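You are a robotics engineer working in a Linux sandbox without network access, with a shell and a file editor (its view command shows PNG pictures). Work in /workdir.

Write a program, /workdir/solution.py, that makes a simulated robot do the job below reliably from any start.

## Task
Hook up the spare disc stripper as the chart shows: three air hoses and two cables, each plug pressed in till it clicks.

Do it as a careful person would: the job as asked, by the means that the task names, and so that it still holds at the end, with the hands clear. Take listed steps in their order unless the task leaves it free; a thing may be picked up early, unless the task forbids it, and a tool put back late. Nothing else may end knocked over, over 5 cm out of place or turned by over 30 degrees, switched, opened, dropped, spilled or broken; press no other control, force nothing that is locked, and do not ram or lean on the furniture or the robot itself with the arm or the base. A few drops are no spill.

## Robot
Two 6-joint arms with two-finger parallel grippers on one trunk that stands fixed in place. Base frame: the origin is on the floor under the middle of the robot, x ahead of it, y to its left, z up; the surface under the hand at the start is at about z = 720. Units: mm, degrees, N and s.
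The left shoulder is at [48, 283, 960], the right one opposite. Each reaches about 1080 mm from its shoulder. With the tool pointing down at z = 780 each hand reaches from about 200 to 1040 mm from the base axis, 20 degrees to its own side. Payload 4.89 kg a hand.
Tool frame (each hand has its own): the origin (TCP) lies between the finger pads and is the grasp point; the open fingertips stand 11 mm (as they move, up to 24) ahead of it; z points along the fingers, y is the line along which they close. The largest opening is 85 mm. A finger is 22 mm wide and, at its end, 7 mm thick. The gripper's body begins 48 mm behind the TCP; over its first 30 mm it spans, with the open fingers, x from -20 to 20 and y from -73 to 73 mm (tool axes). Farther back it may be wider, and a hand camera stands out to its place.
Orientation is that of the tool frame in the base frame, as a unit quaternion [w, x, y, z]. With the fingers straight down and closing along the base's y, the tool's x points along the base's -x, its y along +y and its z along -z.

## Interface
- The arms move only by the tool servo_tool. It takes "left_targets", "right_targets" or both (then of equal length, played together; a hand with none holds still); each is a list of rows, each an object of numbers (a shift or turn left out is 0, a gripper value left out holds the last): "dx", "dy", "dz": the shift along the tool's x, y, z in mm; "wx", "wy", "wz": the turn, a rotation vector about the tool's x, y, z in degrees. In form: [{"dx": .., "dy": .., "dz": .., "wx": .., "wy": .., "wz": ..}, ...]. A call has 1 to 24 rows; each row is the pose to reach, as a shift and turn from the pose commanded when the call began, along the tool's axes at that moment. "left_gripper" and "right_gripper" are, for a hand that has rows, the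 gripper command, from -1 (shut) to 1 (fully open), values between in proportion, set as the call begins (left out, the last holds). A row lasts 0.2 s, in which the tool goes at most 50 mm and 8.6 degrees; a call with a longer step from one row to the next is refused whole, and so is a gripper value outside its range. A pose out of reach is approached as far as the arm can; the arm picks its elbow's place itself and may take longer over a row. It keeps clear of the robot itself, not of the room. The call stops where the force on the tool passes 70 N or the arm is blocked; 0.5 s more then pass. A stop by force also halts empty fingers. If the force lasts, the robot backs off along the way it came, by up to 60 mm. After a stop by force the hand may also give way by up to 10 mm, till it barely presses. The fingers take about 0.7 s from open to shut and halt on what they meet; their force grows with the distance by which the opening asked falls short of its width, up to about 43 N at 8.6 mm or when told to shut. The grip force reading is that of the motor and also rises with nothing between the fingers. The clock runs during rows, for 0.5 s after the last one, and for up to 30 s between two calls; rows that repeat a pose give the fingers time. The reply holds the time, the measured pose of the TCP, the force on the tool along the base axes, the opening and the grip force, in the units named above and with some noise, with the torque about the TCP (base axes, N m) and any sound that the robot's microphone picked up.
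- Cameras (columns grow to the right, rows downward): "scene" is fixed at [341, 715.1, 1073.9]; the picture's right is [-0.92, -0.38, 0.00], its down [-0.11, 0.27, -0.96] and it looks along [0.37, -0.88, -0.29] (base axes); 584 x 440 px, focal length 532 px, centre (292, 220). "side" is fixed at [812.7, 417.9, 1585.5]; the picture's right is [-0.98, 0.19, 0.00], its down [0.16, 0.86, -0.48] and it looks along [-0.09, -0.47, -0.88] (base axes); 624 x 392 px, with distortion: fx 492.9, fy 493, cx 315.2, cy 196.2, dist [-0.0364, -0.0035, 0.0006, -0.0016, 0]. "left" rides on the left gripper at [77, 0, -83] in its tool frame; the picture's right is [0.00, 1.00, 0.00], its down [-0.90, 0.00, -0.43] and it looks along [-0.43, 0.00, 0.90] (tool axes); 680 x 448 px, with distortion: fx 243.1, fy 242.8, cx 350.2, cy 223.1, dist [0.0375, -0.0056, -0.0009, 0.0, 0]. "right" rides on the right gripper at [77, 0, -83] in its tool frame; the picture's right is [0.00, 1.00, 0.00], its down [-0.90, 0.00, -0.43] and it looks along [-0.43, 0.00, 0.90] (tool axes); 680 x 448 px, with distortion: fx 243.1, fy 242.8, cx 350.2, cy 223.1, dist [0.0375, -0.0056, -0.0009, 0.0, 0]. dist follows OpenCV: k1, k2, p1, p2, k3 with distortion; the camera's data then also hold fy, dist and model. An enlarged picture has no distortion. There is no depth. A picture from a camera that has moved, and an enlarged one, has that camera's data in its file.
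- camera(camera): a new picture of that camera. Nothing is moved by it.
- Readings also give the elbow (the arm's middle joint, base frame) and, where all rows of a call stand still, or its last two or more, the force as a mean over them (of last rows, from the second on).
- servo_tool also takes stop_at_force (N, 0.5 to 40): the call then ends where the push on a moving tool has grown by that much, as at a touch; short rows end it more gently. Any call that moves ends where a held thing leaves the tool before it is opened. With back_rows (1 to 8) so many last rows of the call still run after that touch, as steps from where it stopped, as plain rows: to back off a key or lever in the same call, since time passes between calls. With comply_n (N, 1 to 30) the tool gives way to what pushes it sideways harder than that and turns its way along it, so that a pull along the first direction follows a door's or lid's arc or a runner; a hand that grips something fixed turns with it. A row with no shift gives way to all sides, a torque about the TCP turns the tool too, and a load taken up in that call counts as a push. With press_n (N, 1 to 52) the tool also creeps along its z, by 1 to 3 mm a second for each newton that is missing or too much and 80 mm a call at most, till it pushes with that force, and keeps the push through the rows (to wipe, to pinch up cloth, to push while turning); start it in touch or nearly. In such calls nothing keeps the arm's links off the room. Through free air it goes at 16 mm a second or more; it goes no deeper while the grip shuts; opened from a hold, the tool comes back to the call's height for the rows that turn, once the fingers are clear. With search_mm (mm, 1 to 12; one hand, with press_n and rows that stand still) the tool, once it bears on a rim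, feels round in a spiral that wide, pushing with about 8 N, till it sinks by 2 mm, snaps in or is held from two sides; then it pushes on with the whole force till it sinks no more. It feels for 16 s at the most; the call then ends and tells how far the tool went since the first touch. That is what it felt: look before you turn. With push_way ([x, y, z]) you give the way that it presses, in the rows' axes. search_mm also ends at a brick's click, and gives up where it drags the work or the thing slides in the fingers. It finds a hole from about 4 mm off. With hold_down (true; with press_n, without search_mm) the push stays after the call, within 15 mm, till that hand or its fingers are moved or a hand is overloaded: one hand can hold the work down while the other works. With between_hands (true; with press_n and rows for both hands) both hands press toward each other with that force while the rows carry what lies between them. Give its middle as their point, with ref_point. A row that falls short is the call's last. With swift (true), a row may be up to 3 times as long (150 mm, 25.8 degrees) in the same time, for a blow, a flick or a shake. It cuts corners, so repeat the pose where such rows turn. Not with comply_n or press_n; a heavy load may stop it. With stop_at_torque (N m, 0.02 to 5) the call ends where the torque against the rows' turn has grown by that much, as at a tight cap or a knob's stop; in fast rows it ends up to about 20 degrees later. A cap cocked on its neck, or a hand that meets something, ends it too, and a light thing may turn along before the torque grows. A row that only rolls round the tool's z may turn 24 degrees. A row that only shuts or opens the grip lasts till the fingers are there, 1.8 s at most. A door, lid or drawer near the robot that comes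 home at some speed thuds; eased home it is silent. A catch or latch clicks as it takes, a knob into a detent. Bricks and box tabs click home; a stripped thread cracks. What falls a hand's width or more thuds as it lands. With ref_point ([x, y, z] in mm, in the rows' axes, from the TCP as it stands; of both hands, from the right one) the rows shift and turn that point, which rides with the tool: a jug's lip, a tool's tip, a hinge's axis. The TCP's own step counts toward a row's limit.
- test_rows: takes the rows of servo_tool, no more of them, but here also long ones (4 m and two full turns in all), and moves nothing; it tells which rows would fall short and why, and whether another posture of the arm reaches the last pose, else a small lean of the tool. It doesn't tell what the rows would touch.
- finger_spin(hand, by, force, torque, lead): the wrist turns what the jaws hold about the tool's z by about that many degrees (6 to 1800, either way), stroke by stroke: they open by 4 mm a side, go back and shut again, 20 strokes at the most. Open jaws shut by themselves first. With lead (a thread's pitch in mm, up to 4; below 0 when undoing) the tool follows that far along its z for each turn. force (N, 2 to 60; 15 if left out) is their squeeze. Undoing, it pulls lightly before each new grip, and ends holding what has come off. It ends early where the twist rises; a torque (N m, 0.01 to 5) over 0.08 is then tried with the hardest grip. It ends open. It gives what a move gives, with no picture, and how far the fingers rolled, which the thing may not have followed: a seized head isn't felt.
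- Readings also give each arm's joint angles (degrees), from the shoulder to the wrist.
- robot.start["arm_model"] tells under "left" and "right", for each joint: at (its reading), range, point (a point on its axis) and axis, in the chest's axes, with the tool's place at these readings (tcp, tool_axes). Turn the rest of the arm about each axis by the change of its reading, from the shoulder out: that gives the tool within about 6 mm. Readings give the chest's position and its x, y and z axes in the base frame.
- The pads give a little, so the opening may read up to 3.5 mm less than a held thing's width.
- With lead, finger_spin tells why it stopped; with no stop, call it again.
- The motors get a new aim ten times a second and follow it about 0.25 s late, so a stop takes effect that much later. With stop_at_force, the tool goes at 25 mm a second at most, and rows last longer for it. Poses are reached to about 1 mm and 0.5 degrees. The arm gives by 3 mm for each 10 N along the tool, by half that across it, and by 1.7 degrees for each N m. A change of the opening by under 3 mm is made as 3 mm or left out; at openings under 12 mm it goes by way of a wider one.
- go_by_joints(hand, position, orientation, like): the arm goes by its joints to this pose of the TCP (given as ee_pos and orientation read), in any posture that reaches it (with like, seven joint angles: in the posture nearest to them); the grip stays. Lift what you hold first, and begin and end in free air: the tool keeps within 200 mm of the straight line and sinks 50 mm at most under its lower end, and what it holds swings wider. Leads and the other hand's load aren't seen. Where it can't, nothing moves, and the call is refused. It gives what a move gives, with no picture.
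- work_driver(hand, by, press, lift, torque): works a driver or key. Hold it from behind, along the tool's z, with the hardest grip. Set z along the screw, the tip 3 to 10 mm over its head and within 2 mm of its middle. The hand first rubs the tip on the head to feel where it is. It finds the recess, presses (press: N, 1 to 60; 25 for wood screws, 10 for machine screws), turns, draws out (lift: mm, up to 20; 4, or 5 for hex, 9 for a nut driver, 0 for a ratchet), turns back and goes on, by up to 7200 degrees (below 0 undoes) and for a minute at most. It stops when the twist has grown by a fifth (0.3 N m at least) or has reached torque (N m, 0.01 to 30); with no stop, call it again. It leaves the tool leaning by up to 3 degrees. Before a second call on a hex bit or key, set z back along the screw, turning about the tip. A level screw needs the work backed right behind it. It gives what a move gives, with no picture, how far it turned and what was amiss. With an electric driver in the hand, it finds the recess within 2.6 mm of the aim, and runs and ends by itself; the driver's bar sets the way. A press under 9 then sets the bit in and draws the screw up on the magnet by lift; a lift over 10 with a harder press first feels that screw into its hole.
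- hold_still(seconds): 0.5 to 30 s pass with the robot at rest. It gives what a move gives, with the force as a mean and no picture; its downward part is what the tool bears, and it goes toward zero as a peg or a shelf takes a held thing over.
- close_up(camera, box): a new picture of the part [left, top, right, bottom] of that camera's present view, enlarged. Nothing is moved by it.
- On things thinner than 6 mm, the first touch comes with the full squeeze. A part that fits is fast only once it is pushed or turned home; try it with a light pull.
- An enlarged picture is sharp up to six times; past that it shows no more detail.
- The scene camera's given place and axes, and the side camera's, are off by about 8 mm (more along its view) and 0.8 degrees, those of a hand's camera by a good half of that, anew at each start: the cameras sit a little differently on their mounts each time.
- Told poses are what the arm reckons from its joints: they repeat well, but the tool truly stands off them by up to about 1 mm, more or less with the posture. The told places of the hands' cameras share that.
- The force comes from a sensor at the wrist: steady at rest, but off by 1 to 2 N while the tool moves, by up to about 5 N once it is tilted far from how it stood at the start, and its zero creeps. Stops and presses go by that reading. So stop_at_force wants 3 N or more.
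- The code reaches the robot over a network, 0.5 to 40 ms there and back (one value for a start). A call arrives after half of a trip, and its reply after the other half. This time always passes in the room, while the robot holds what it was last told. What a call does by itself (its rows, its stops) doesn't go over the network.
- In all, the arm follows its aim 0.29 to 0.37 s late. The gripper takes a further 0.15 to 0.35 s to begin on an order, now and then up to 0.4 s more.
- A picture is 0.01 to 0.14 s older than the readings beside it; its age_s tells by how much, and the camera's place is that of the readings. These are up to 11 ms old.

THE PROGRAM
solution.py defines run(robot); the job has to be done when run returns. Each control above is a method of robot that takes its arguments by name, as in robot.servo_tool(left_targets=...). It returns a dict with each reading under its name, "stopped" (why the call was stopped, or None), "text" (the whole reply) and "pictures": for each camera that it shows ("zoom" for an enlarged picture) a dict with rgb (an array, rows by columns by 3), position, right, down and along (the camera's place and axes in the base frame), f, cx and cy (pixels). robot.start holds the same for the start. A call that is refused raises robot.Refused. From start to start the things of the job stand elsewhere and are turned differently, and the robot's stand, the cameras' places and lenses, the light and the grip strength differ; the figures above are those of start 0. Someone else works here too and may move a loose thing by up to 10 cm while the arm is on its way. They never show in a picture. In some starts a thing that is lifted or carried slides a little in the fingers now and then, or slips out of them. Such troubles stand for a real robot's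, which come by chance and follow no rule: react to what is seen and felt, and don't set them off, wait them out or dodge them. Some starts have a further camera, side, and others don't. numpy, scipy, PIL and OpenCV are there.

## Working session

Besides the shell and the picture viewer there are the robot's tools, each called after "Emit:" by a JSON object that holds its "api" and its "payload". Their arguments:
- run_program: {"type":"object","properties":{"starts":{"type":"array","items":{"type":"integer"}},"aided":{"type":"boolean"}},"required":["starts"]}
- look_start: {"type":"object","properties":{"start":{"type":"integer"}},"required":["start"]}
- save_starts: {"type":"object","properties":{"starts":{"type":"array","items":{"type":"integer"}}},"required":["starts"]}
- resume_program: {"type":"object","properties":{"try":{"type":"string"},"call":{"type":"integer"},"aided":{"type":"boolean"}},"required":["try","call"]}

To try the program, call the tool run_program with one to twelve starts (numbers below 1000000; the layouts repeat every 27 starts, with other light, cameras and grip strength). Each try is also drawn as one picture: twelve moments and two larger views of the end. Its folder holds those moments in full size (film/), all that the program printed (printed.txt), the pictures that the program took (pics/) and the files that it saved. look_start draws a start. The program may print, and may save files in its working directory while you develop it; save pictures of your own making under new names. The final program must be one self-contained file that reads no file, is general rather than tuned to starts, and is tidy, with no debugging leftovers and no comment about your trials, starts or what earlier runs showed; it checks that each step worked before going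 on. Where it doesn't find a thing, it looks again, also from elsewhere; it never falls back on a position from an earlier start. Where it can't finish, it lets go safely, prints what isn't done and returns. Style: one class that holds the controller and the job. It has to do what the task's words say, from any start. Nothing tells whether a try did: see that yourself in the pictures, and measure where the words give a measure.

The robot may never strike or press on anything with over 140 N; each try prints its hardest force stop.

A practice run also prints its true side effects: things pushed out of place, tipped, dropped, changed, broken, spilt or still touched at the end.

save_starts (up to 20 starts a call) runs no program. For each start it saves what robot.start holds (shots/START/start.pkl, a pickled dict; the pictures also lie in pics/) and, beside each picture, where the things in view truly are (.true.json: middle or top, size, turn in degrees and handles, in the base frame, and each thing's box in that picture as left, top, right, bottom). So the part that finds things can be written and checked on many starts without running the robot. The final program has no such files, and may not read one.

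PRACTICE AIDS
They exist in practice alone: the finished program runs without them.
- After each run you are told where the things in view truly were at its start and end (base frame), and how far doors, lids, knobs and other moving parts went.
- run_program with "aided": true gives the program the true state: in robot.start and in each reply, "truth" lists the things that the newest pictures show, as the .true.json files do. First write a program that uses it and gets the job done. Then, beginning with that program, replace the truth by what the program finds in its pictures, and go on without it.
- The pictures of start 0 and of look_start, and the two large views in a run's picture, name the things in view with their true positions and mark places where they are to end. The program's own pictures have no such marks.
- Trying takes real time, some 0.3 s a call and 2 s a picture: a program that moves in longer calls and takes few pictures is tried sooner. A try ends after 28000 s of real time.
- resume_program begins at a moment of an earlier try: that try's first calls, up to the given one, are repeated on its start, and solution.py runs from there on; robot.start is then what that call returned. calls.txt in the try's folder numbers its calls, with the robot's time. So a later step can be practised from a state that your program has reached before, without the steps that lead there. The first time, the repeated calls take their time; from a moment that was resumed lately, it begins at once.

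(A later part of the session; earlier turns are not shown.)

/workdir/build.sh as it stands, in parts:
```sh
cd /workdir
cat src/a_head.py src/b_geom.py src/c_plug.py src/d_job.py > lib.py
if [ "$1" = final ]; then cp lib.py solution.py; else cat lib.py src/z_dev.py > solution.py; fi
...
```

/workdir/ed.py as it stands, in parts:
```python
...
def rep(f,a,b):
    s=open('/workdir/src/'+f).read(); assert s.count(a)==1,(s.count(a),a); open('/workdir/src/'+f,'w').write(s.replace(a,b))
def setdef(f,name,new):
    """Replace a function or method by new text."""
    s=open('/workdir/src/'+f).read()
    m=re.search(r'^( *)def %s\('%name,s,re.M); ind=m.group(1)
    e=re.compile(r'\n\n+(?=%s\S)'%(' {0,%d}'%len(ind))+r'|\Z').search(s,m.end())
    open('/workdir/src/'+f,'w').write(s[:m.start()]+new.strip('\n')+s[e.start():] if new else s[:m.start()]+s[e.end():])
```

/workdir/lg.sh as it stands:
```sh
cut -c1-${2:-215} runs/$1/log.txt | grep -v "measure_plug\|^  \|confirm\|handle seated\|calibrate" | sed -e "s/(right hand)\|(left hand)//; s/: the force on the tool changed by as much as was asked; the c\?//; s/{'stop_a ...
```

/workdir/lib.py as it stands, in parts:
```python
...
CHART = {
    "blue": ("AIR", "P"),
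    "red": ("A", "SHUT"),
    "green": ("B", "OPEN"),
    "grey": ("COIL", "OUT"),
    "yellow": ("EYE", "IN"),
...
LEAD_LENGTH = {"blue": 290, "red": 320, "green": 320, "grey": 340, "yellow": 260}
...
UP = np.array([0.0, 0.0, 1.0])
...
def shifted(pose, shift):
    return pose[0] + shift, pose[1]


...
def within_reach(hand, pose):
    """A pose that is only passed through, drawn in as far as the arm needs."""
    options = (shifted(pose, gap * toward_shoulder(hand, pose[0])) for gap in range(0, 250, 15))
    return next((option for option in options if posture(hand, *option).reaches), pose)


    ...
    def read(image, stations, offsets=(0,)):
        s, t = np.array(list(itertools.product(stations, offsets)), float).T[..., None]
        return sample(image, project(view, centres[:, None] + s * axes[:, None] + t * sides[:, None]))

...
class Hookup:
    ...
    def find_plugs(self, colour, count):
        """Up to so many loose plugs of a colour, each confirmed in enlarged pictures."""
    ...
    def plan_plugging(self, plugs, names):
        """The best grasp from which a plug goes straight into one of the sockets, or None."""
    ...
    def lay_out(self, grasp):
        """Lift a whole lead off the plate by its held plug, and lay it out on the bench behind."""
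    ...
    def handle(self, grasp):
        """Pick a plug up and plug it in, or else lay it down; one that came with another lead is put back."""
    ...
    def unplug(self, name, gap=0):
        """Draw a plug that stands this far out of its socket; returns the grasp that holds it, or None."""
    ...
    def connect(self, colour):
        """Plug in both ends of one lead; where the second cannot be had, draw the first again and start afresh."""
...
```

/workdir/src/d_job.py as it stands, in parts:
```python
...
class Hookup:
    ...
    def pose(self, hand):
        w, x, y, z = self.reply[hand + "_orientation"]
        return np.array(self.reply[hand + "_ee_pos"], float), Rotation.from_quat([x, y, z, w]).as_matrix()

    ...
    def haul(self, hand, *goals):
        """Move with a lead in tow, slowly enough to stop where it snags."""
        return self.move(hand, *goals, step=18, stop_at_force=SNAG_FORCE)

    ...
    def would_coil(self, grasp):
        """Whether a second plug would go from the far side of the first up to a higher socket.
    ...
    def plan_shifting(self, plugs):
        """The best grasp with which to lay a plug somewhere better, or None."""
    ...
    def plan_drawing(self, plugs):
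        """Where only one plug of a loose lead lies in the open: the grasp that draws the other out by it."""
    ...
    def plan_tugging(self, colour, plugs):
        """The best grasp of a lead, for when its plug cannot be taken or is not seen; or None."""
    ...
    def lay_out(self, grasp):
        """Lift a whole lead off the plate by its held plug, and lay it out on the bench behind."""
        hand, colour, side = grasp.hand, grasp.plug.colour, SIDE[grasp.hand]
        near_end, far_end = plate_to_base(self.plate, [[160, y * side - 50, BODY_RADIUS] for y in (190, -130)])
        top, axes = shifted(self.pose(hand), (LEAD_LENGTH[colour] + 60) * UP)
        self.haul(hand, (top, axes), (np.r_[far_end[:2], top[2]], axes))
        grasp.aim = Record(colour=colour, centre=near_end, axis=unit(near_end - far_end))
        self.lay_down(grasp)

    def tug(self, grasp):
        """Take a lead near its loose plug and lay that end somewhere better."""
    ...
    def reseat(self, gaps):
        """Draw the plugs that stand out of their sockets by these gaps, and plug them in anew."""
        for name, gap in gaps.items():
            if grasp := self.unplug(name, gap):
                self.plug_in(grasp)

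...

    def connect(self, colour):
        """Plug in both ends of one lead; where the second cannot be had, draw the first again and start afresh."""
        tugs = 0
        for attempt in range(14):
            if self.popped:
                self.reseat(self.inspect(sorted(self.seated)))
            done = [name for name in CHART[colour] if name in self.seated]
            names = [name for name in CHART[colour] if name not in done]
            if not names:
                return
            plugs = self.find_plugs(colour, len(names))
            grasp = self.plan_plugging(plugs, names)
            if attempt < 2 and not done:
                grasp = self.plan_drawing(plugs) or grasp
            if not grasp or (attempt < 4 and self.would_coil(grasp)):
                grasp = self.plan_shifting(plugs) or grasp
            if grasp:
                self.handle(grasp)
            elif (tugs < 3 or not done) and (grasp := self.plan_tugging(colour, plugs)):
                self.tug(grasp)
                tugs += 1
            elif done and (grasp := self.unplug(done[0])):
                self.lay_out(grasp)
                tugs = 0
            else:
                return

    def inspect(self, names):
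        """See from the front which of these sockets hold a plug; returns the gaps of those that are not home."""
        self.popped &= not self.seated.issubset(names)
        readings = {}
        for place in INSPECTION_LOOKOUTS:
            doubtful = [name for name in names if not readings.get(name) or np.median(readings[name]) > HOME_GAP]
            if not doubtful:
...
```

Emit:
{"api": "resume_program", "payload": {"try": "029_start767585", "call": 215, "aided": true}}

```text
start 767585: the program crashed; ended at 403 s after 45 calls; force stops 0; side effects: none; picture: runs/035_start767585/film.png
truly, at the start (base frame, mm): blue hose middle [583.0, 13.0, 723.0]; blue hose plug middle [584.0, 183.0, 728.0], turned -1.0 degrees; blue hose plug middle [582.0, -157.0, 728.0], turned 180.0 degrees; red hose middle [790.0, -70.0, 723.0]; red hose plug middle [773.0, 113.0, 728.0], turned 1.0 degrees; red hose plug middle [806.0, -252.0, 728.0], turned -179.0 degrees; green hose middle [818.0, 74.0, 723.0]; green hose plug middle [821.0, 246.0, 728.0], turned 159.0 degrees; green hose plug middle [851.0, -103.0, 728.0], turned 3.0 degrees; grey cable middle [798.0, 71.0, 728.0]; grey cable plug middle [874.0, 249.0, 728.0], turned 150.0 degrees; grey cable plug middle [773.0, -121.0, 728.0], turned -2.0 degrees; yellow cable middle [959.0, 84.0, 723.0]; yellow cable plug middle [957.0, 239.0, 728.0], turned -177.0 degrees; yellow cable plug middle [961.0, -71.0, 728.0], turned -8.0 degrees
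truly, at the end (base frame, mm): blue hose middle [665.0, 189.0, 773.0]; blue hose plug middle [698.0, 174.0, 763.0], turned 0.0 degrees; blue hose plug middle [676.0, 250.0, 757.0], turned 165.0 degrees; red hose middle [746.0, 45.0, 782.0]; red hose plug middle [698.0, 132.0, 763.0], turned 14.0 degrees; red hose plug middle [698.0, -32.0, 765.0], turned 165.0 degrees; green hose middle [746.0, -2.0, 796.0]; green hose plug middle [698.0, 90.0, 763.0], turned -13.0 degrees; green hose plug middle [698.0, -78.0, 765.0], turned 171.0 degrees; grey cable middle [772.0, 3.0, 765.0]; grey cable plug middle [698.0, 46.0, 763.0], turned 131.0 degrees; grey cable plug middle [794.0, -156.0, 728.0], turned 178.0 degrees; yellow cable middle [958.0, 84.0, 723.0]; yellow cable plug middle [958.0, 239.0, 728.0], turned -89.0 degrees; yellow cable plug middle [957.0, -71.0, 728.0], turned -168.0 degrees; hook-up chart middle [1097.0, 16.0, 853.0], turned -87.0 degrees
CRASH 'reply', 'views')}, open(f'state_{s.robot.n}.pkl', 'wb'))
    ~~~~~~~~~~~^^^^^^^^^^^^^^^^^^^^^^^^^^^^^^^^^^^^^^^^^^^^^^^^^^^^^^^^^^^^^^^^^^^^^^^^^^^^^^^^^^^^^^^^^^^^^^^^^^^^^^^^^^^^^^^^^^
_pickle.PicklingError: Can't pickle <function <lambda> at 0x7ff0172189a0>: import of module '<run_path>' failed

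Traceback (most recent call last):
  File "solution.py", line 1547, in run
    pickle.dump(dict(pics=_PICS, **{k: v for k, v in vars(_J).items() if k not in ('robot', 'reply', 'views')}), open('data.pkl', 'wb'))
    ~~~~~~~~~~~^^^^^^^^^^^^^^^^^^^^^^^^^^^^^^^^^^^^^^^^^^^^^^^^^^^^^^^^^^^^^^^^^^^^^^^^^^^^^^^^^^^^^^^^^^^^^^^^^^^^^^^^^^^^^^^^^^^^^^^^^
_pickle.PicklingError: Can't pickle <function <lambda> at 0x7ff0172189a0>: import of module '<run_path>' failed
```

```bash
cd /workdir && sed -i 's/self.plan_drawing=self.plan_tugging=/Hookup.plan_drawing=Hookup.plan_tugging=/g' resume.cfg && python3 - <<'E'
C=eval(open('resume.cfg').read())
C[0]['code']="self.handle(self.plan_plugging(self.find_plugs('grey',2),['COIL'])); self.lay_out(self.unplug('COIL')); self.connect('grey')"
open('resume.cfg','w').write(repr(C))
E
```

```text
(no output)
```

Emit:
{"api": "resume_program", "payload": {"try": "029_start767585", "call": 215, "aided": true}}

```text
start 767585: the program ran to its end; ended at 576 s after 150 calls; force stops 0; side effects: none; picture: runs/036_start767585/film.png
truly, at the start (base frame, mm): blue hose middle [583.0, 13.0, 723.0]; blue hose plug middle [584.0, 183.0, 728.0], turned -1.0 degrees; blue hose plug middle [582.0, -157.0, 728.0], turned 180.0 degrees; red hose middle [790.0, -70.0, 723.0]; red hose plug middle [773.0, 113.0, 728.0], turned 1.0 degrees; red hose plug middle [806.0, -252.0, 728.0], turned -179.0 degrees; green hose middle [818.0, 74.0, 723.0]; green hose plug middle [821.0, 246.0, 728.0], turned 159.0 degrees; green hose plug middle [851.0, -103.0, 728.0], turned 3.0 degrees; grey cable middle [798.0, 71.0, 728.0]; grey cable plug middle [874.0, 249.0, 728.0], turned 150.0 degrees; grey cable plug middle [773.0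, -121.0, 728.0], turned -2.0 degrees; yellow cable middle [959.0, 84.0, 723.0]; yellow cable plug middle [957.0, 239.0, 728.0], turned -177.0 degrees; yellow cable plug middle [961.0, -71.0, 728.0], turned -8.0 degrees
truly, at the end (base frame, mm): blue hose middle [664.0, 188.0, 773.0]; blue hose plug middle [698.0, 174.0, 763.0], turned 0.0 degrees; blue hose plug middle [676.0, 250.0, 757.0], turned 165.0 degrees; red hose middle [736.0, 46.0, 772.0]; red hose plug middle [698.0, 132.0, 763.0], turned 14.0 degrees; red hose plug middle [698.0, -32.0, 765.0], turned 165.0 degrees; green hose middle [741.0, -2.0, 784.0]; green hose plug middle [698.0, 90.0, 763.0], turned -13.0 degrees; green hose plug middle [698.0, -78.0, 765.0], turned 171.0 degrees; grey cable middle [728.0, -36.0, 825.0]; grey cable plug middle [698.0, 46.0, 763.0], turned -153.0 degrees; grey cable plug middle [698.0, -152.0, 761.0], turned 108.0 degrees; yellow cable middle [958.0, 84.0, 723.0]; yellow cable plug middle [958.0, 239.0, 728.0], turned -89.0 degrees; yellow cable plug middle [957.0, -71.0, 728.0], turned -168.0 degrees
```

Emit:
{"api": "resume_program", "payload": {"try": "027_start47", "call": 218, "aided": true}}

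```text
start 47: the program ran to its end; ended at 535 s after 136 calls; force stops 0; side effects: none; picture: runs/037_start47/film.png
truly, at the start (base frame, mm): blue hose middle [575.0, -106.0, 723.0]; blue hose plug middle [589.0, 64.0, 728.0], turned -5.0 degrees; blue hose plug middle [561.0, -275.0, 728.0], turned 175.0 degrees; red hose middle [813.0, -168.0, 723.0]; red hose plug middle [813.0, 17.0, 728.0], turned -180.0 degrees; red hose plug middle [813.0, -353.0, 728.0], turned -1.0 degrees; green hose middle [782.0, 34.0, 723.0]; green hose plug middle [787.0, 219.0, 728.0], turned 179.0 degrees; green hose plug middle [777.0, -150.0, 728.0], turned 179.0 degrees; grey cable middle [938.0, -162.0, 723.0]; grey cable plug middle [966.0, 26.0, 728.0], turned -21.0 degrees; grey cable plug middle [960.0, -355.0, 728.0], turned -166.0 degrees; yellow cable middle [873.0, -39.0, 723.0]; yellow cable plug middle [880.0, 116.0, 728.0], turned 180.0 degrees; yellow cable plug middle [865.0, -194.0, 728.0], turned -178.0 degrees
truly, at the end (base frame, mm): blue hose middle [695.0, 71.0, 782.0]; blue hose plug middle [698.0, 74.0, 763.0], turned 0.0 degrees; blue hose plug middle [676.0, 150.0, 757.0], turned 165.0 degrees; red hose middle [740.0, -60.0, 782.0]; red hose plug middle [698.0, 32.0, 763.0], turned -15.0 degrees; red hose plug middle [698.0, -132.0, 765.0], turned -178.0 degrees; green hose middle [726.0, -124.0, 788.0]; green hose plug middle [698.0, -178.0, 765.0], turned -40.0 degrees; green hose plug middle [698.0, -10.0, 763.0], turned 136.0 degrees; grey cable middle [954.0, -163.0, 723.0]; grey cable plug middle [954.0, 32.0, 728.0], turned -88.0 degrees; grey cable plug middle [959.0, -359.0, 728.0], turned -75.0 degrees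; yellow cable middle [860.0, -44.0, 723.0]; yellow cable plug middle [888.0, 109.0, 728.0], turned -96.0 degrees; yellow cable plug middle [834.0, -197.0, 728.0], turned -50.0 degrees
```

```bash
cd /workdir && for r in 036_start767585 037_start47; do sh lg.sh $r 170 | grep -v "look_in_hand\|pick True"; ls runs/$r/f*.png | sed 's/.*\/f//; s/.png//' | tr '\n' ' '; echo; done
```

```text
[360 c234] find_plugs grey 2 ['[755.1 382. 727.9] h94 e0'] TRUE [([756 381 728] 4 90) ([775 -7 728] -171 90)] 
[360 c234] plan_plugging left [755.1 382. 727.9] h94 e0 -> COIL held [ 1.7 0. 27.5] lean 45 wrist [0 0 1] open 22 cost 19 
[393 c257] servo left {} [678.7 45.8 781.4] [-1.5 0.3 15.8] open 15.3 None ['heard: snap']
[396 c258] insert True off [-0.7 -0.3 -0.4] 
[411 c269] servo left {} [680.9 46.5 815.4] [-1.7 0.1 2.6] open 15.3 None ['heard: pop']
[413 c270] unplug ('COIL',) True 
[430 c273] servo left F8 [847.7 -121.2 1214.9] [-2.4 -0.5 3] open 15.3 None ['left hand out of reach approached as far as the arm can: row 14
[440 c274] haul FAILED 
[440 c274] resting_pose [852.4 208.1 745.4] cost 56 
[476 c284] lay_down done 
[476 c284] lay_out done 
[480 c287] measure_standing red [697.7 132.1 754.2] -0.6 
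[480 c288] measure_standing blue [675.7 250.1 748.2] -0.6 
[480 c289] measure_standing green [697.7 90.1 754.2] -0.5 
[480 c290] measure_standing green [697.6 -77.9 756.2] -0.6 
[480 c291] measure_standing blue [697.7 174.1 754.2] -0.6 
[480 c292] measure_standing red [697.6 -31.9 756.2] -0.7 
[483 c294] inspect {} ['A' 'AIR' 'B' 'OPEN' 'P' 'SHUT'] 
[483 c294] reseat ({},) 
[486 c301] find_plugs grey 2 ['[858.1 218.9 727.9] h37 e0' '[ 773.7 -143.9 727.9] h-104 e0'] TRUE [([858 219 728] 127 90) ([774 -144 728] -14 9
[486 c301] plan_plugging left [858.1 218.9 727.9] h37 e0 -> COIL held [ 1.7 0. 27.5] lean 45 wrist [0 0 1] open 22 cost 19 
[521 c324] servo left {} [680 45.7 782.9] [-1.9 -2 16] open 15.5 None ['heard: snap']
[524 c325] insert True off [-0. -0.4 -0.6] 
[534 c336] find_plugs grey 1 ['[ 849.6 -131.4 727.9] h-76 e0'] TRUE [([698 46 763] -153 0) ([850 -132 728] -166 90)] 
[534 c336] plan_plugging right [ 849.6 -131.4 727.9] h-76 e0 -> OUT held [ 1.7 0. 27.5] lean 45 wrist [0 0 1] open 22 cost -1 
[566 c359] servo right {} [677.8 -151.9 780.9] [3.1 1.1 11.9] open 15.3 None ['heard: snap']
[570 c360] insert True off [ 0.1 -0.2 -0.9] 
[576 c365] END ['EYE' 'IN'] real 324
216 225 235 237 240 245 248 250 260 262 264 266 269 271 273 275 277 281 283 285 293 295 302 304 307 312 315 317 327 329 331 337 339 342 347 350 352 362 364 ilm 
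[320 c224] find_plugs green 1 ['[ 773.3 -151.1 727.9] h-97 e0'] TRUE [([698 -10 763] 0 0) ([773 -151 728] 172 90)] 
[320 c224] plan_plugging None 
[320 c224] plan_shifting None 
[334 c232] servo right {} [681.2 -10.7 816.4] [0.5 0 -0.2] open 15.7 None ['heard: pop']
[336 c233] unplug ('B',) True 
[360 c237] resting_pose [ 834.1 -295.9 745.5] cost 32 
[395 c247] lay_down done 
[395 c247] lay_out done 
[400 c250] measure_standing red [698.1 31.5 754.4] -0.6 
[400 c251] measure_standing blue [676.1 149.5 748.4] -0.6 
[400 c252] measure_standing blue [698.1 73.5 754.4] -0.4 
[400 c253] measure_standing red [ 698.1 -132.5 756.4] -0.8 
[403 c255] inspect {} ['A' 'AIR' 'P' 'SHUT'] 
[403 c255] reseat ({},) 
[405 c263] find_plugs green 2 ['[872.3 -45.6 727.9] h88 e0' '[ 834.4 -312.7 727.9] h-74 e0'] TRUE [([834 -312 728] 16 90) ([873 -45 728] -3 90)
[405 c263] plan_plugging right [ 834.4 -312.7 727.9] h-74 e0 -> OPEN held [ 1.7 0. 27.5] lean 45 wrist [0 0 1] open 22 cost 9 
[439 c286] servo right {} [678.8 -178.3 784.3] [1.4 1.5 14.3] open 15 None ['heard: snap']
[443 c287] insert True off [-0.1 0. -0.7] 
[453 c298] find_plugs green 1 ['[ 939.6 -204.4 727.9] h-7 e0'] TRUE [([698 -178 765] -40 0) ([939 -204 728] -97 90)] 
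[453 c298] plan_plugging None 
[453 c298] resting_pose [816.3 9.4 746.3] cost 126 
[453 c298] plan_shifting right [ 939.6 -204.4 727.9] h-7 e0 -> None held [-11.6 0. 17.5] lean -90 wrist [0 0 1] open 22 cost 23 
[468 c311] resting_pose [816. 9.6 745.9] cost 126 
[488 c319] lay_down done 
[492 c325] find_plugs green 1 ['[819.8 18.9 727.9] h74 e0'] TRUE [([698 -178 765] -40 0) ([820 20 728] -16 90)] 
[492 c325] plan_plugging right [819.8 18.9 727.9] h74 e0 -> B held [ 1.7 0. 27.5] lean 45 wrist [0 0 1] open 22 cost 0 
[525 c348] servo right {} [680 -10.4 784] [1.2 0.9 14.1] open 15 None ['heard: snap']
[528 c349] insert True off [ 0. 0.2 -0.4] 
[535 c354] END ['COIL' 'EYE' 'IN' 'OUT'] real 357
219 225 227 229 232 234 236 238 240 244 246 248 254 256 264 266 269 274 277 279 289 291 293 299 301 304 309 312 316 318 320 326 328 331 336 339 341 351 353 ilm 
```

```bash
cd /workdir && python3 mm.py 4 0.75 $(for n in 262 271 273 275 277 281 285 295; do echo runs/036_start767585/f$n.png; done; for n in 225 234 236 238 240 244 248 256; do echo runs/037_start47/f$n.png; done); grep "out of reach" runs/036_start767585/texts.txt; sed -n 33,116p src/b_geom.py
```

```text
left hand out of reach, approached as far as the arm can: row 14 (row 14: joint 3 at its end (1 is at the shoulder); short by 4.0 mm and 0.0 degrees)
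def posture(hand, position, axes):
    """The six joint angles for a tool pose, the corners of the arm and whether it reaches that far."""
    mirror = np.array([1.0, SIDE[hand], 1.0])
    tool_x, tool_z = axes[:, 0] * mirror, axes[:, 2] * mirror
    wrist = position * mirror - 242 * tool_z - ARM_BASE
    radial = np.sqrt(max(wrist[0] ** 2 + wrist[1] ** 2 - 134 ** 2, 1.0))
    azimuth = np.arctan2(wrist[1], wrist[0]) + np.arctan2(134, radial)
    ahead = np.array([np.cos(azimuth), np.sin(azimuth), 0])
    across = np.array([-ahead[1], ahead[0], 0])
    rise = np.arctan2(tool_z @ ahead, -tool_z[2])
    link = np.cos(rise) * ahead + np.sin(rise) * UP
    out, up = radial - 100 * np.cos(rise), wrist[2] - 100 * np.sin(rise)
    bend = (out ** 2 + up ** 2 - 425 ** 2 - 392 ** 2) / (2 * 425 * 392)
    elbow = np.arccos(np.clip(bend, -1, 1))
    shoulder = np.arctan2(out, up) - np.arctan2(392 * np.sin(elbow), 425 + 392 * bend)
    roll = np.arctan2(np.linalg.det([link, tool_x, tool_z]), -link @ tool_x)
    joints = np.degrees([-azimuth, shoulder, elbow, shoulder + elbow + rise,
                         np.arccos(-tool_z @ across), roll])
    reaches = np.all(joints > (-90, -60, 14, -60, 20, -170)) and np.all(joints < (90, 108, 155, 265, 160, 170))
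    knee = 425 * (np.sin(shoulder) * ahead + np.cos(shoulder) * UP)
    corner = wrist - 100 * link
    corners = [knee, corner + 127 * across, corner + 165 * across, corner, corner - 25 * link,
               wrist, wrist - 25 * tool_z, wrist + 110 * tool_z]
    return Record(joints=joints, roll=joints[5], reaches=reaches, corners=(corners + ARM_BASE) * mirror)


def yaw_and_lean(hand, position, axes):
    """A tool pose as a yaw that follows the wrist joint and a lean in the yawed frame."""
    tool_z = axes[:, 2]
    lean = unit(np.cross(-UP, tool_z)) * angle_between(-UP, tool_z)
    flat = turn(-lean) @ axes @ FINGERS_DOWN
    yaw = np.degrees(np.arctan2(flat[1, 0], flat[0, 0]))
    arm = posture(hand, position, axes)
    middle = SIDE[hand] * (arm.roll - arm.joints[0])
    return (yaw - middle + 180) % 360 - 180 + middle, flat.T @ lean


def tool_axes(yaw=0.0, lean=(0, 0, 0)):
    return turn([0, 0, yaw]) @ turn(lean) @ FINGERS_DOWN


def toward_shoulder(hand, position):
    return unit((ARM_BASE * [1, SIDE[hand], 1] - position) * [1, 1, 0])


def within_reach(hand, pose):
    """A pose that is only passed through, drawn in as far as the arm needs."""
    options = (shifted(pose, gap * toward_shoulder(hand, pose[0])) for gap in range(0, 250, 15))
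    return next((option for option in options if posture(hand, *option).reaches), pose)


def smooth_path(hand, start, goal, step):
    """Poses along a line that eases in and out, keeps the wrist in range and bows inward to stay within reach."""
    (yaw0, lean0), (yaw1, lean1) = yaw_and_lean(hand, *start), yaw_and_lean(hand, *goal)
    inward = toward_shoulder(hand, (start[0] + goal[0]) / 2)
    count = int(max(1, np.linalg.norm(goal[0] - start[0]) / step, abs(yaw1 - yaw0) / 12))
    for bow in range(0, 200, 20):
        while True:
            poses = [(start[0] + s * (goal[0] - start[0]) + bow * np.sin(np.pi * s) * inward,
                      tool_axes(yaw0 + s * (yaw1 - yaw0), lean0 + s * (lean1 - lean0)))
                     for s in np.cumsum([0.5] + [1.0] * (count - 1) + [0.5]) / count]
            if all(np.linalg.norm(b[0] - a[0]) <= step and np.linalg.norm(turn_vector(a[1].T @ b[1])) < 8
                   for a, b in zip([start] + poses, poses)):
                break
            count += 1
        reached = [posture(hand, *pose).reaches for pose in poses]
        if all(reached[1:]) or not reached[-1]:
            break
    return poses


def route(hand, corners, step=45.0):
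    corners = [corners[0], *(within_reach(hand, corner) for corner in corners[1:-1]), corners[-1]]
    return [pose for leg in zip(corners, corners[1:]) for pose in smooth_path(hand, *leg, step)]


def overhead(pose):
    """The pose high over a low one; far out it is lower and drawn in, to stay within reach."""
    position, axes = pose
    far = np.clip((position[0] - 800) / 80, 0, 1)
    return np.array([position[0] - 25 * far, position[1], max(position[2], BENCH_Z + 215 - 65 * far)]), axes


# ---------------------------------------------------------------- cameras
```

View /workdir/tmp/m.png

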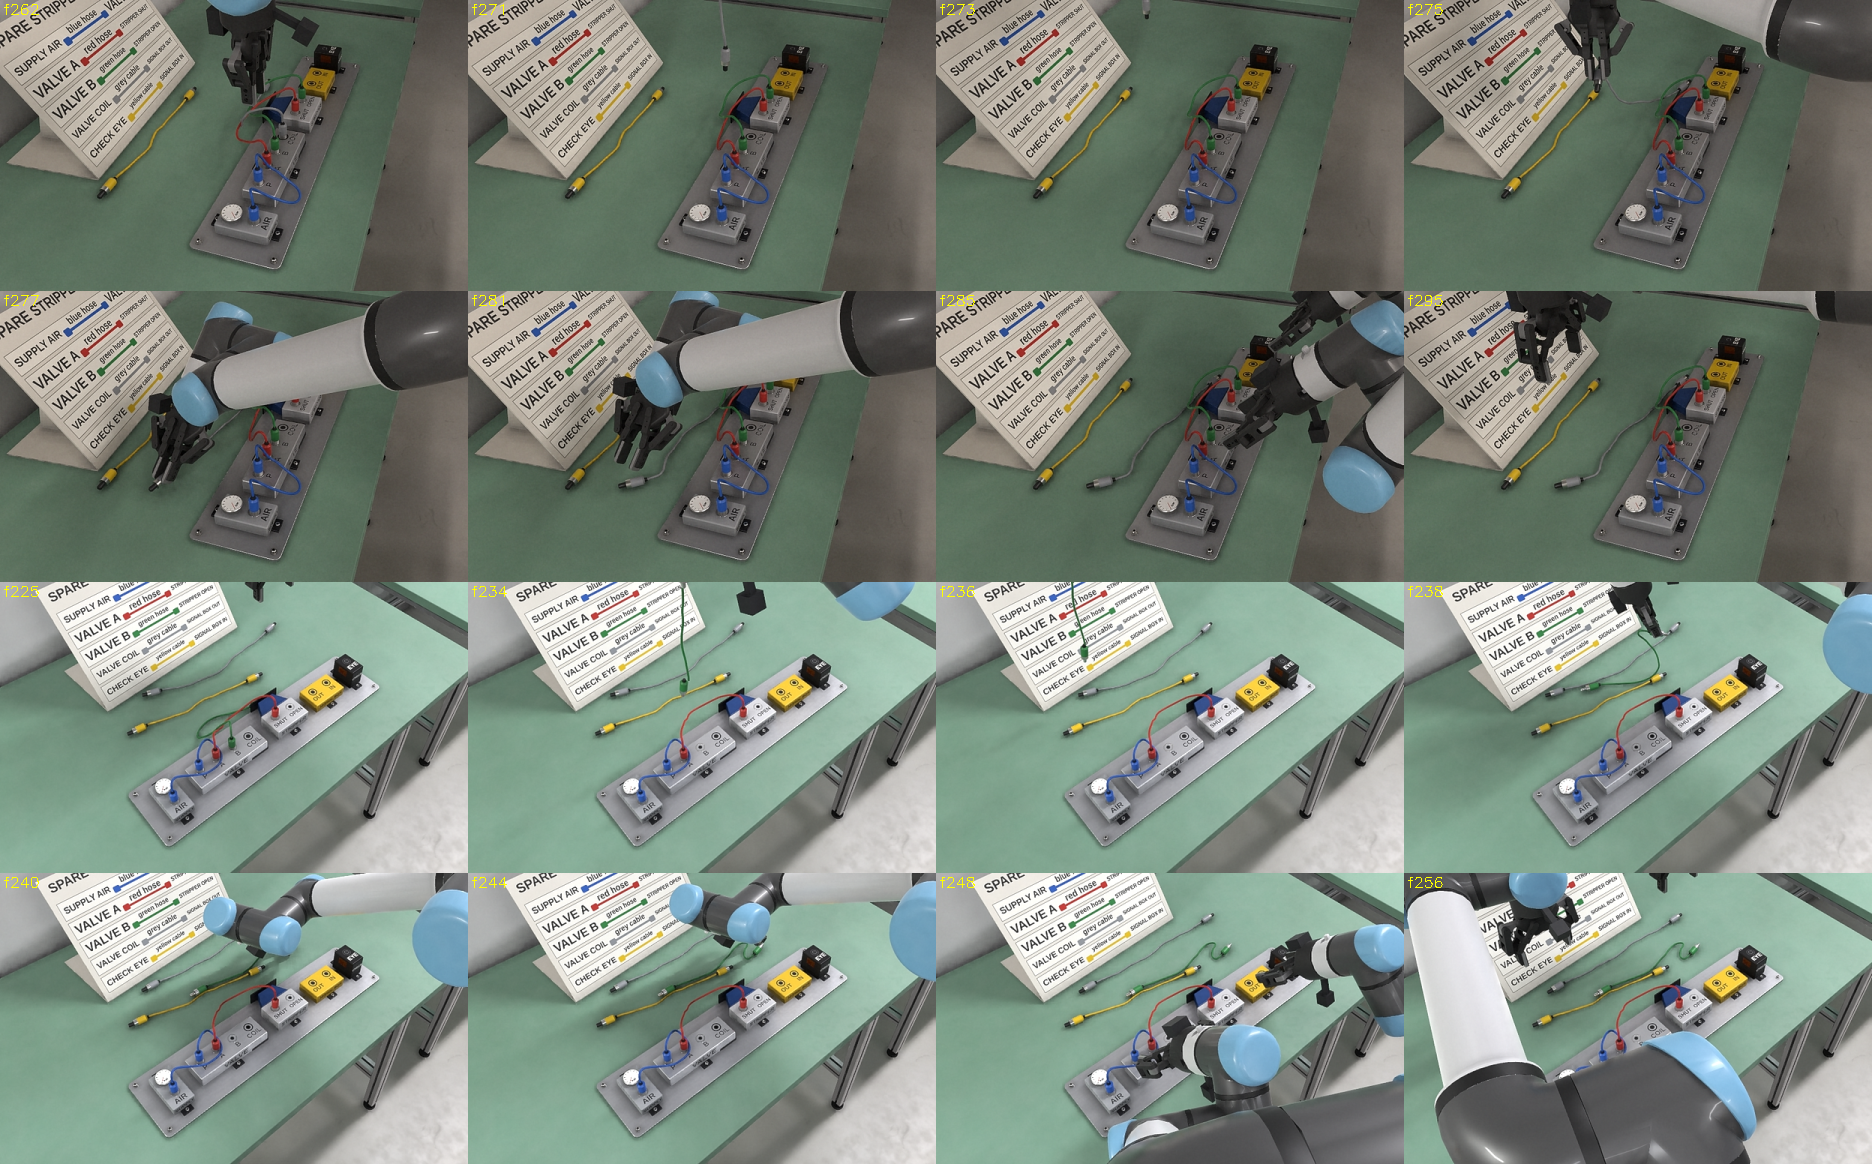

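```bash
cd /workdir && python3 - <<'E'
from ed import *
rep('d_job.py','''for y in (190, -130)])
        top, axes = shifted(self.pose(hand), (LEAD_LENGTH[colour] + 60) * UP)
        self.haul(hand, (top, axes), (np.r_[far_end[:2], top[2]], axes))''','''for y in (240, -70)])
        top, axes = shifted(self.pose(hand), (LEAD_LENGTH[colour] + 30) * UP)
        self.haul(hand, (top, axes), within_reach(hand, (np.r_[far_end[:2], top[2]], axes)))''')
setdef('d_job.py','connect','''    def connect(self, colour):
        """Plug in both ends of a lead; where the second cannot be had, draw the first again and start afresh."""
        self.plug_loose_ends(colour)
        done = self.seated.intersection(CHART[colour])
        if len(done) == 1 and (grasp := self.unplug(*done)):
            self.lay_out(grasp)
            self.plug_loose_ends(colour)

    def plug_loose_ends(self, colour):
        """Look for a lead's loose plugs and handle the best placed one, till none is left or none can be had."""
        tugs = 0
        for attempt in range(12):
            if self.popped:
                self.reseat(self.inspect(sorted(self.seated)))
            names = [name for name in CHART[colour] if name not in self.seated]
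            if not names:
                return
            plugs = self.find_plugs(colour, len(names))
            grasp = self.plan_plugging(plugs, names)
            if attempt < 2 and len(names) == 2:
                grasp = self.plan_drawing(plugs) or grasp
            if not grasp or (attempt < 4 and self.would_coil(grasp)):
                grasp = self.plan_shifting(plugs) or grasp
            # Once it is plugged in, the grey cable runs over the steel and among the hoses: no place for a tug.
            may_tug = len(names) == 2 or (tugs < 2 and colour != "grey")
            if grasp:
                self.handle(grasp)
            elif may_tug and (grasp := self.plan_tugging(colour, plugs)):
                self.tug(grasp)
                tugs += len(names) == 1
            else:
                return
''')
C=eval(open('resume.cfg').read())
for c in C: c['code']="self.connect('green')"
C[0]['code']="Hookup.plan_drawing=lambda *a:None; self.handle(self.plan_plugging(self.find_plugs('grey',2),['COIL'])); self.lay_out(self.unplug('COIL')); self.connect('grey'); self.lay_out(self.unplug('P')) if 0 else 0"
open('resume.cfg','w').write(repr(C))
E
sh build.sh; echo "" > dev.cfg; cat hic.py; python3 -c "
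import random; random.seed(77); used={n%27 for n in (767585,677602,344686,141330,674226,705388,63800,122928,546849,546424,393693,112215)}; print(sorted(used))
for l in (2,20,1,12,9,6,5,7,16,14,18,0): print(random.randrange(100,37000)*27+l,end=', ')"
```

```text
1461 lines
import sys,re
# prints only the unusual lines of the logs
for run in sys.argv[1:]:
    print('==',run); last=''
    for l in open(f'runs/{run}/log.txt'):
        l=l.rstrip(); s=re.sub(r'\s+',' ',re.sub(r'\.0\b|\([0-9.]*s\)$|,','',l))
        w=l.split(); k=w[2] if len(w)>2 and l[:1]=='[' else ''
        odd=False
        if k=='find_plugs': odd=l.split('TRUE')[0].count("'[")<int(w[4]); fp=s
        if k=='plan_plugging':
            last=s; odd=w[3]=='None'
            if odd: print(fp[:170])
        if k in('plan_drawing','plan_shifting','plan_tugging','carry','END','sweep','Traceback','reseat'): odd=True
        if k=='pick' and w[3]!='True': odd=True; print(last[:150])
        if k=='insert': odd=w[3]!='True'
        if k=='find_chart': odd=w[3]=='None'
        if k=='look_in_hand':
            m=re.search(r'tilt ([0-9.]+)',l); odd=not m or 'CAUGHT' in l or 8<float(m[1])<45
        if k=='servo': odd="['heard: snap']" not in l or 'press_n' in l or 'stopped' in l
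        if k=='measure_standing': odd=w[-2]=='None' or abs(float(w[-2])+0.5)>1.4
        if k=='inspect': odd=w[3]!='{}' or l.count("'")!=20
        if l and l[0]!='[': odd=True
        if odd: print(s.replace('stopped in row','row').replace('; the commanded pose is now the','').replace(': the force on the tool changed by as much as was asked','F')[:170])
[2, 3, 4, 6, 9, 10, 12, 13, 18, 24, 25, 26]
449876, 579386, 351838, 428232, 344421, 206286, 519944, 845377, 989890, 423509, 260109, 986310, 
```

Emit:
{"api": "resume_program", "payload": {"try": "027_start47", "call": 218, "aided": true}}

```text
start 47: the program ran to its end; ended at 409 s after 44 calls; force stops 0; side effects: none; picture: runs/038_start47/film.png
truly, at the start (base frame, mm): blue hose middle [575.0, -106.0, 723.0]; blue hose plug middle [589.0, 64.0, 728.0], turned -5.0 degrees; blue hose plug middle [561.0, -275.0, 728.0], turned 175.0 degrees; red hose middle [813.0, -168.0, 723.0]; red hose plug middle [813.0, 17.0, 728.0], turned -180.0 degrees; red hose plug middle [813.0, -353.0, 728.0], turned -1.0 degrees; green hose middle [782.0, 34.0, 723.0]; green hose plug middle [787.0, 219.0, 728.0], turned 179.0 degrees; green hose plug middle [777.0, -150.0, 728.0], turned 179.0 degrees; grey cable middle [938.0, -162.0, 723.0]; grey cable plug middle [966.0, 26.0, 728.0], turned -21.0 degrees; grey cable plug middle [960.0, -355.0, 728.0], turned -166.0 degrees; yellow cable middle [873.0, -39.0, 723.0]; yellow cable plug middle [880.0, 116.0, 728.0], turned 180.0 degrees; yellow cable plug middle [865.0, -194.0, 728.0], turned -178.0 degrees
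truly, at the end (base frame, mm): blue hose middle [695.0, 71.0, 782.0]; blue hose plug middle [698.0, 74.0, 763.0], turned 0.0 degrees; blue hose plug middle [676.0, 150.0, 757.0], turned 165.0 degrees; red hose middle [738.0, -59.0, 778.0]; red hose plug middle [698.0, 32.0, 763.0], turned -15.0 degrees; red hose plug middle [698.0, -132.0, 765.0], turned -178.0 degrees; green hose middle [738.0, -101.0, 786.0]; green hose plug middle [698.0, -10.0, 763.0], turned 0.0 degrees; green hose plug middle [698.0, -178.0, 765.0], turned 133.0 degrees; grey cable middle [938.0, -162.0, 723.0]; grey cable plug middle [966.0, 26.0, 728.0], turned -21.0 degrees; grey cable plug middle [960.0, -355.0, 728.0], turned -166.0 degrees; yellow cable middle [867.0, -43.0, 723.0]; yellow cable plug middle [892.0, 111.0, 728.0], turned -12.0 degrees; yellow cable plug middle [843.0, -196.0, 728.0], turned -105.0 degrees
```

```bash
cd /workdir && sed -i "s/'Traceback','reseat')/'Traceback','unplug','lay_out','haul')/" hic.py && python3 hic.py 038_start47
```

```text
== 038_start47
[320 c223] find_plugs green 1 ['[ 773.3 -150.7 727.9] h-98 e0'] TRUE [([698 -10 763] 0 0) ([773 -151 728] 172 90)] 
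[320 c223] plan_plugging None 
[320 c223] plan_shifting None 
[325 c226] plan_tugging right [ 777.9 -119.6 728.2] h-108 e1 -> None held [11.6 0. 23.2] lean 90 wrist [0.01 0.02 1] open 28 cost 35 
[334 c229] servo right {'stop_at_force': 9} [781.8 -108.1 749.9] [-0.6 -0.1 1.4] open 27.6 row 14 (right hand)F; the []
[409 c262] END ['COIL' 'EYE' 'IN' 'OUT'] real 115
```

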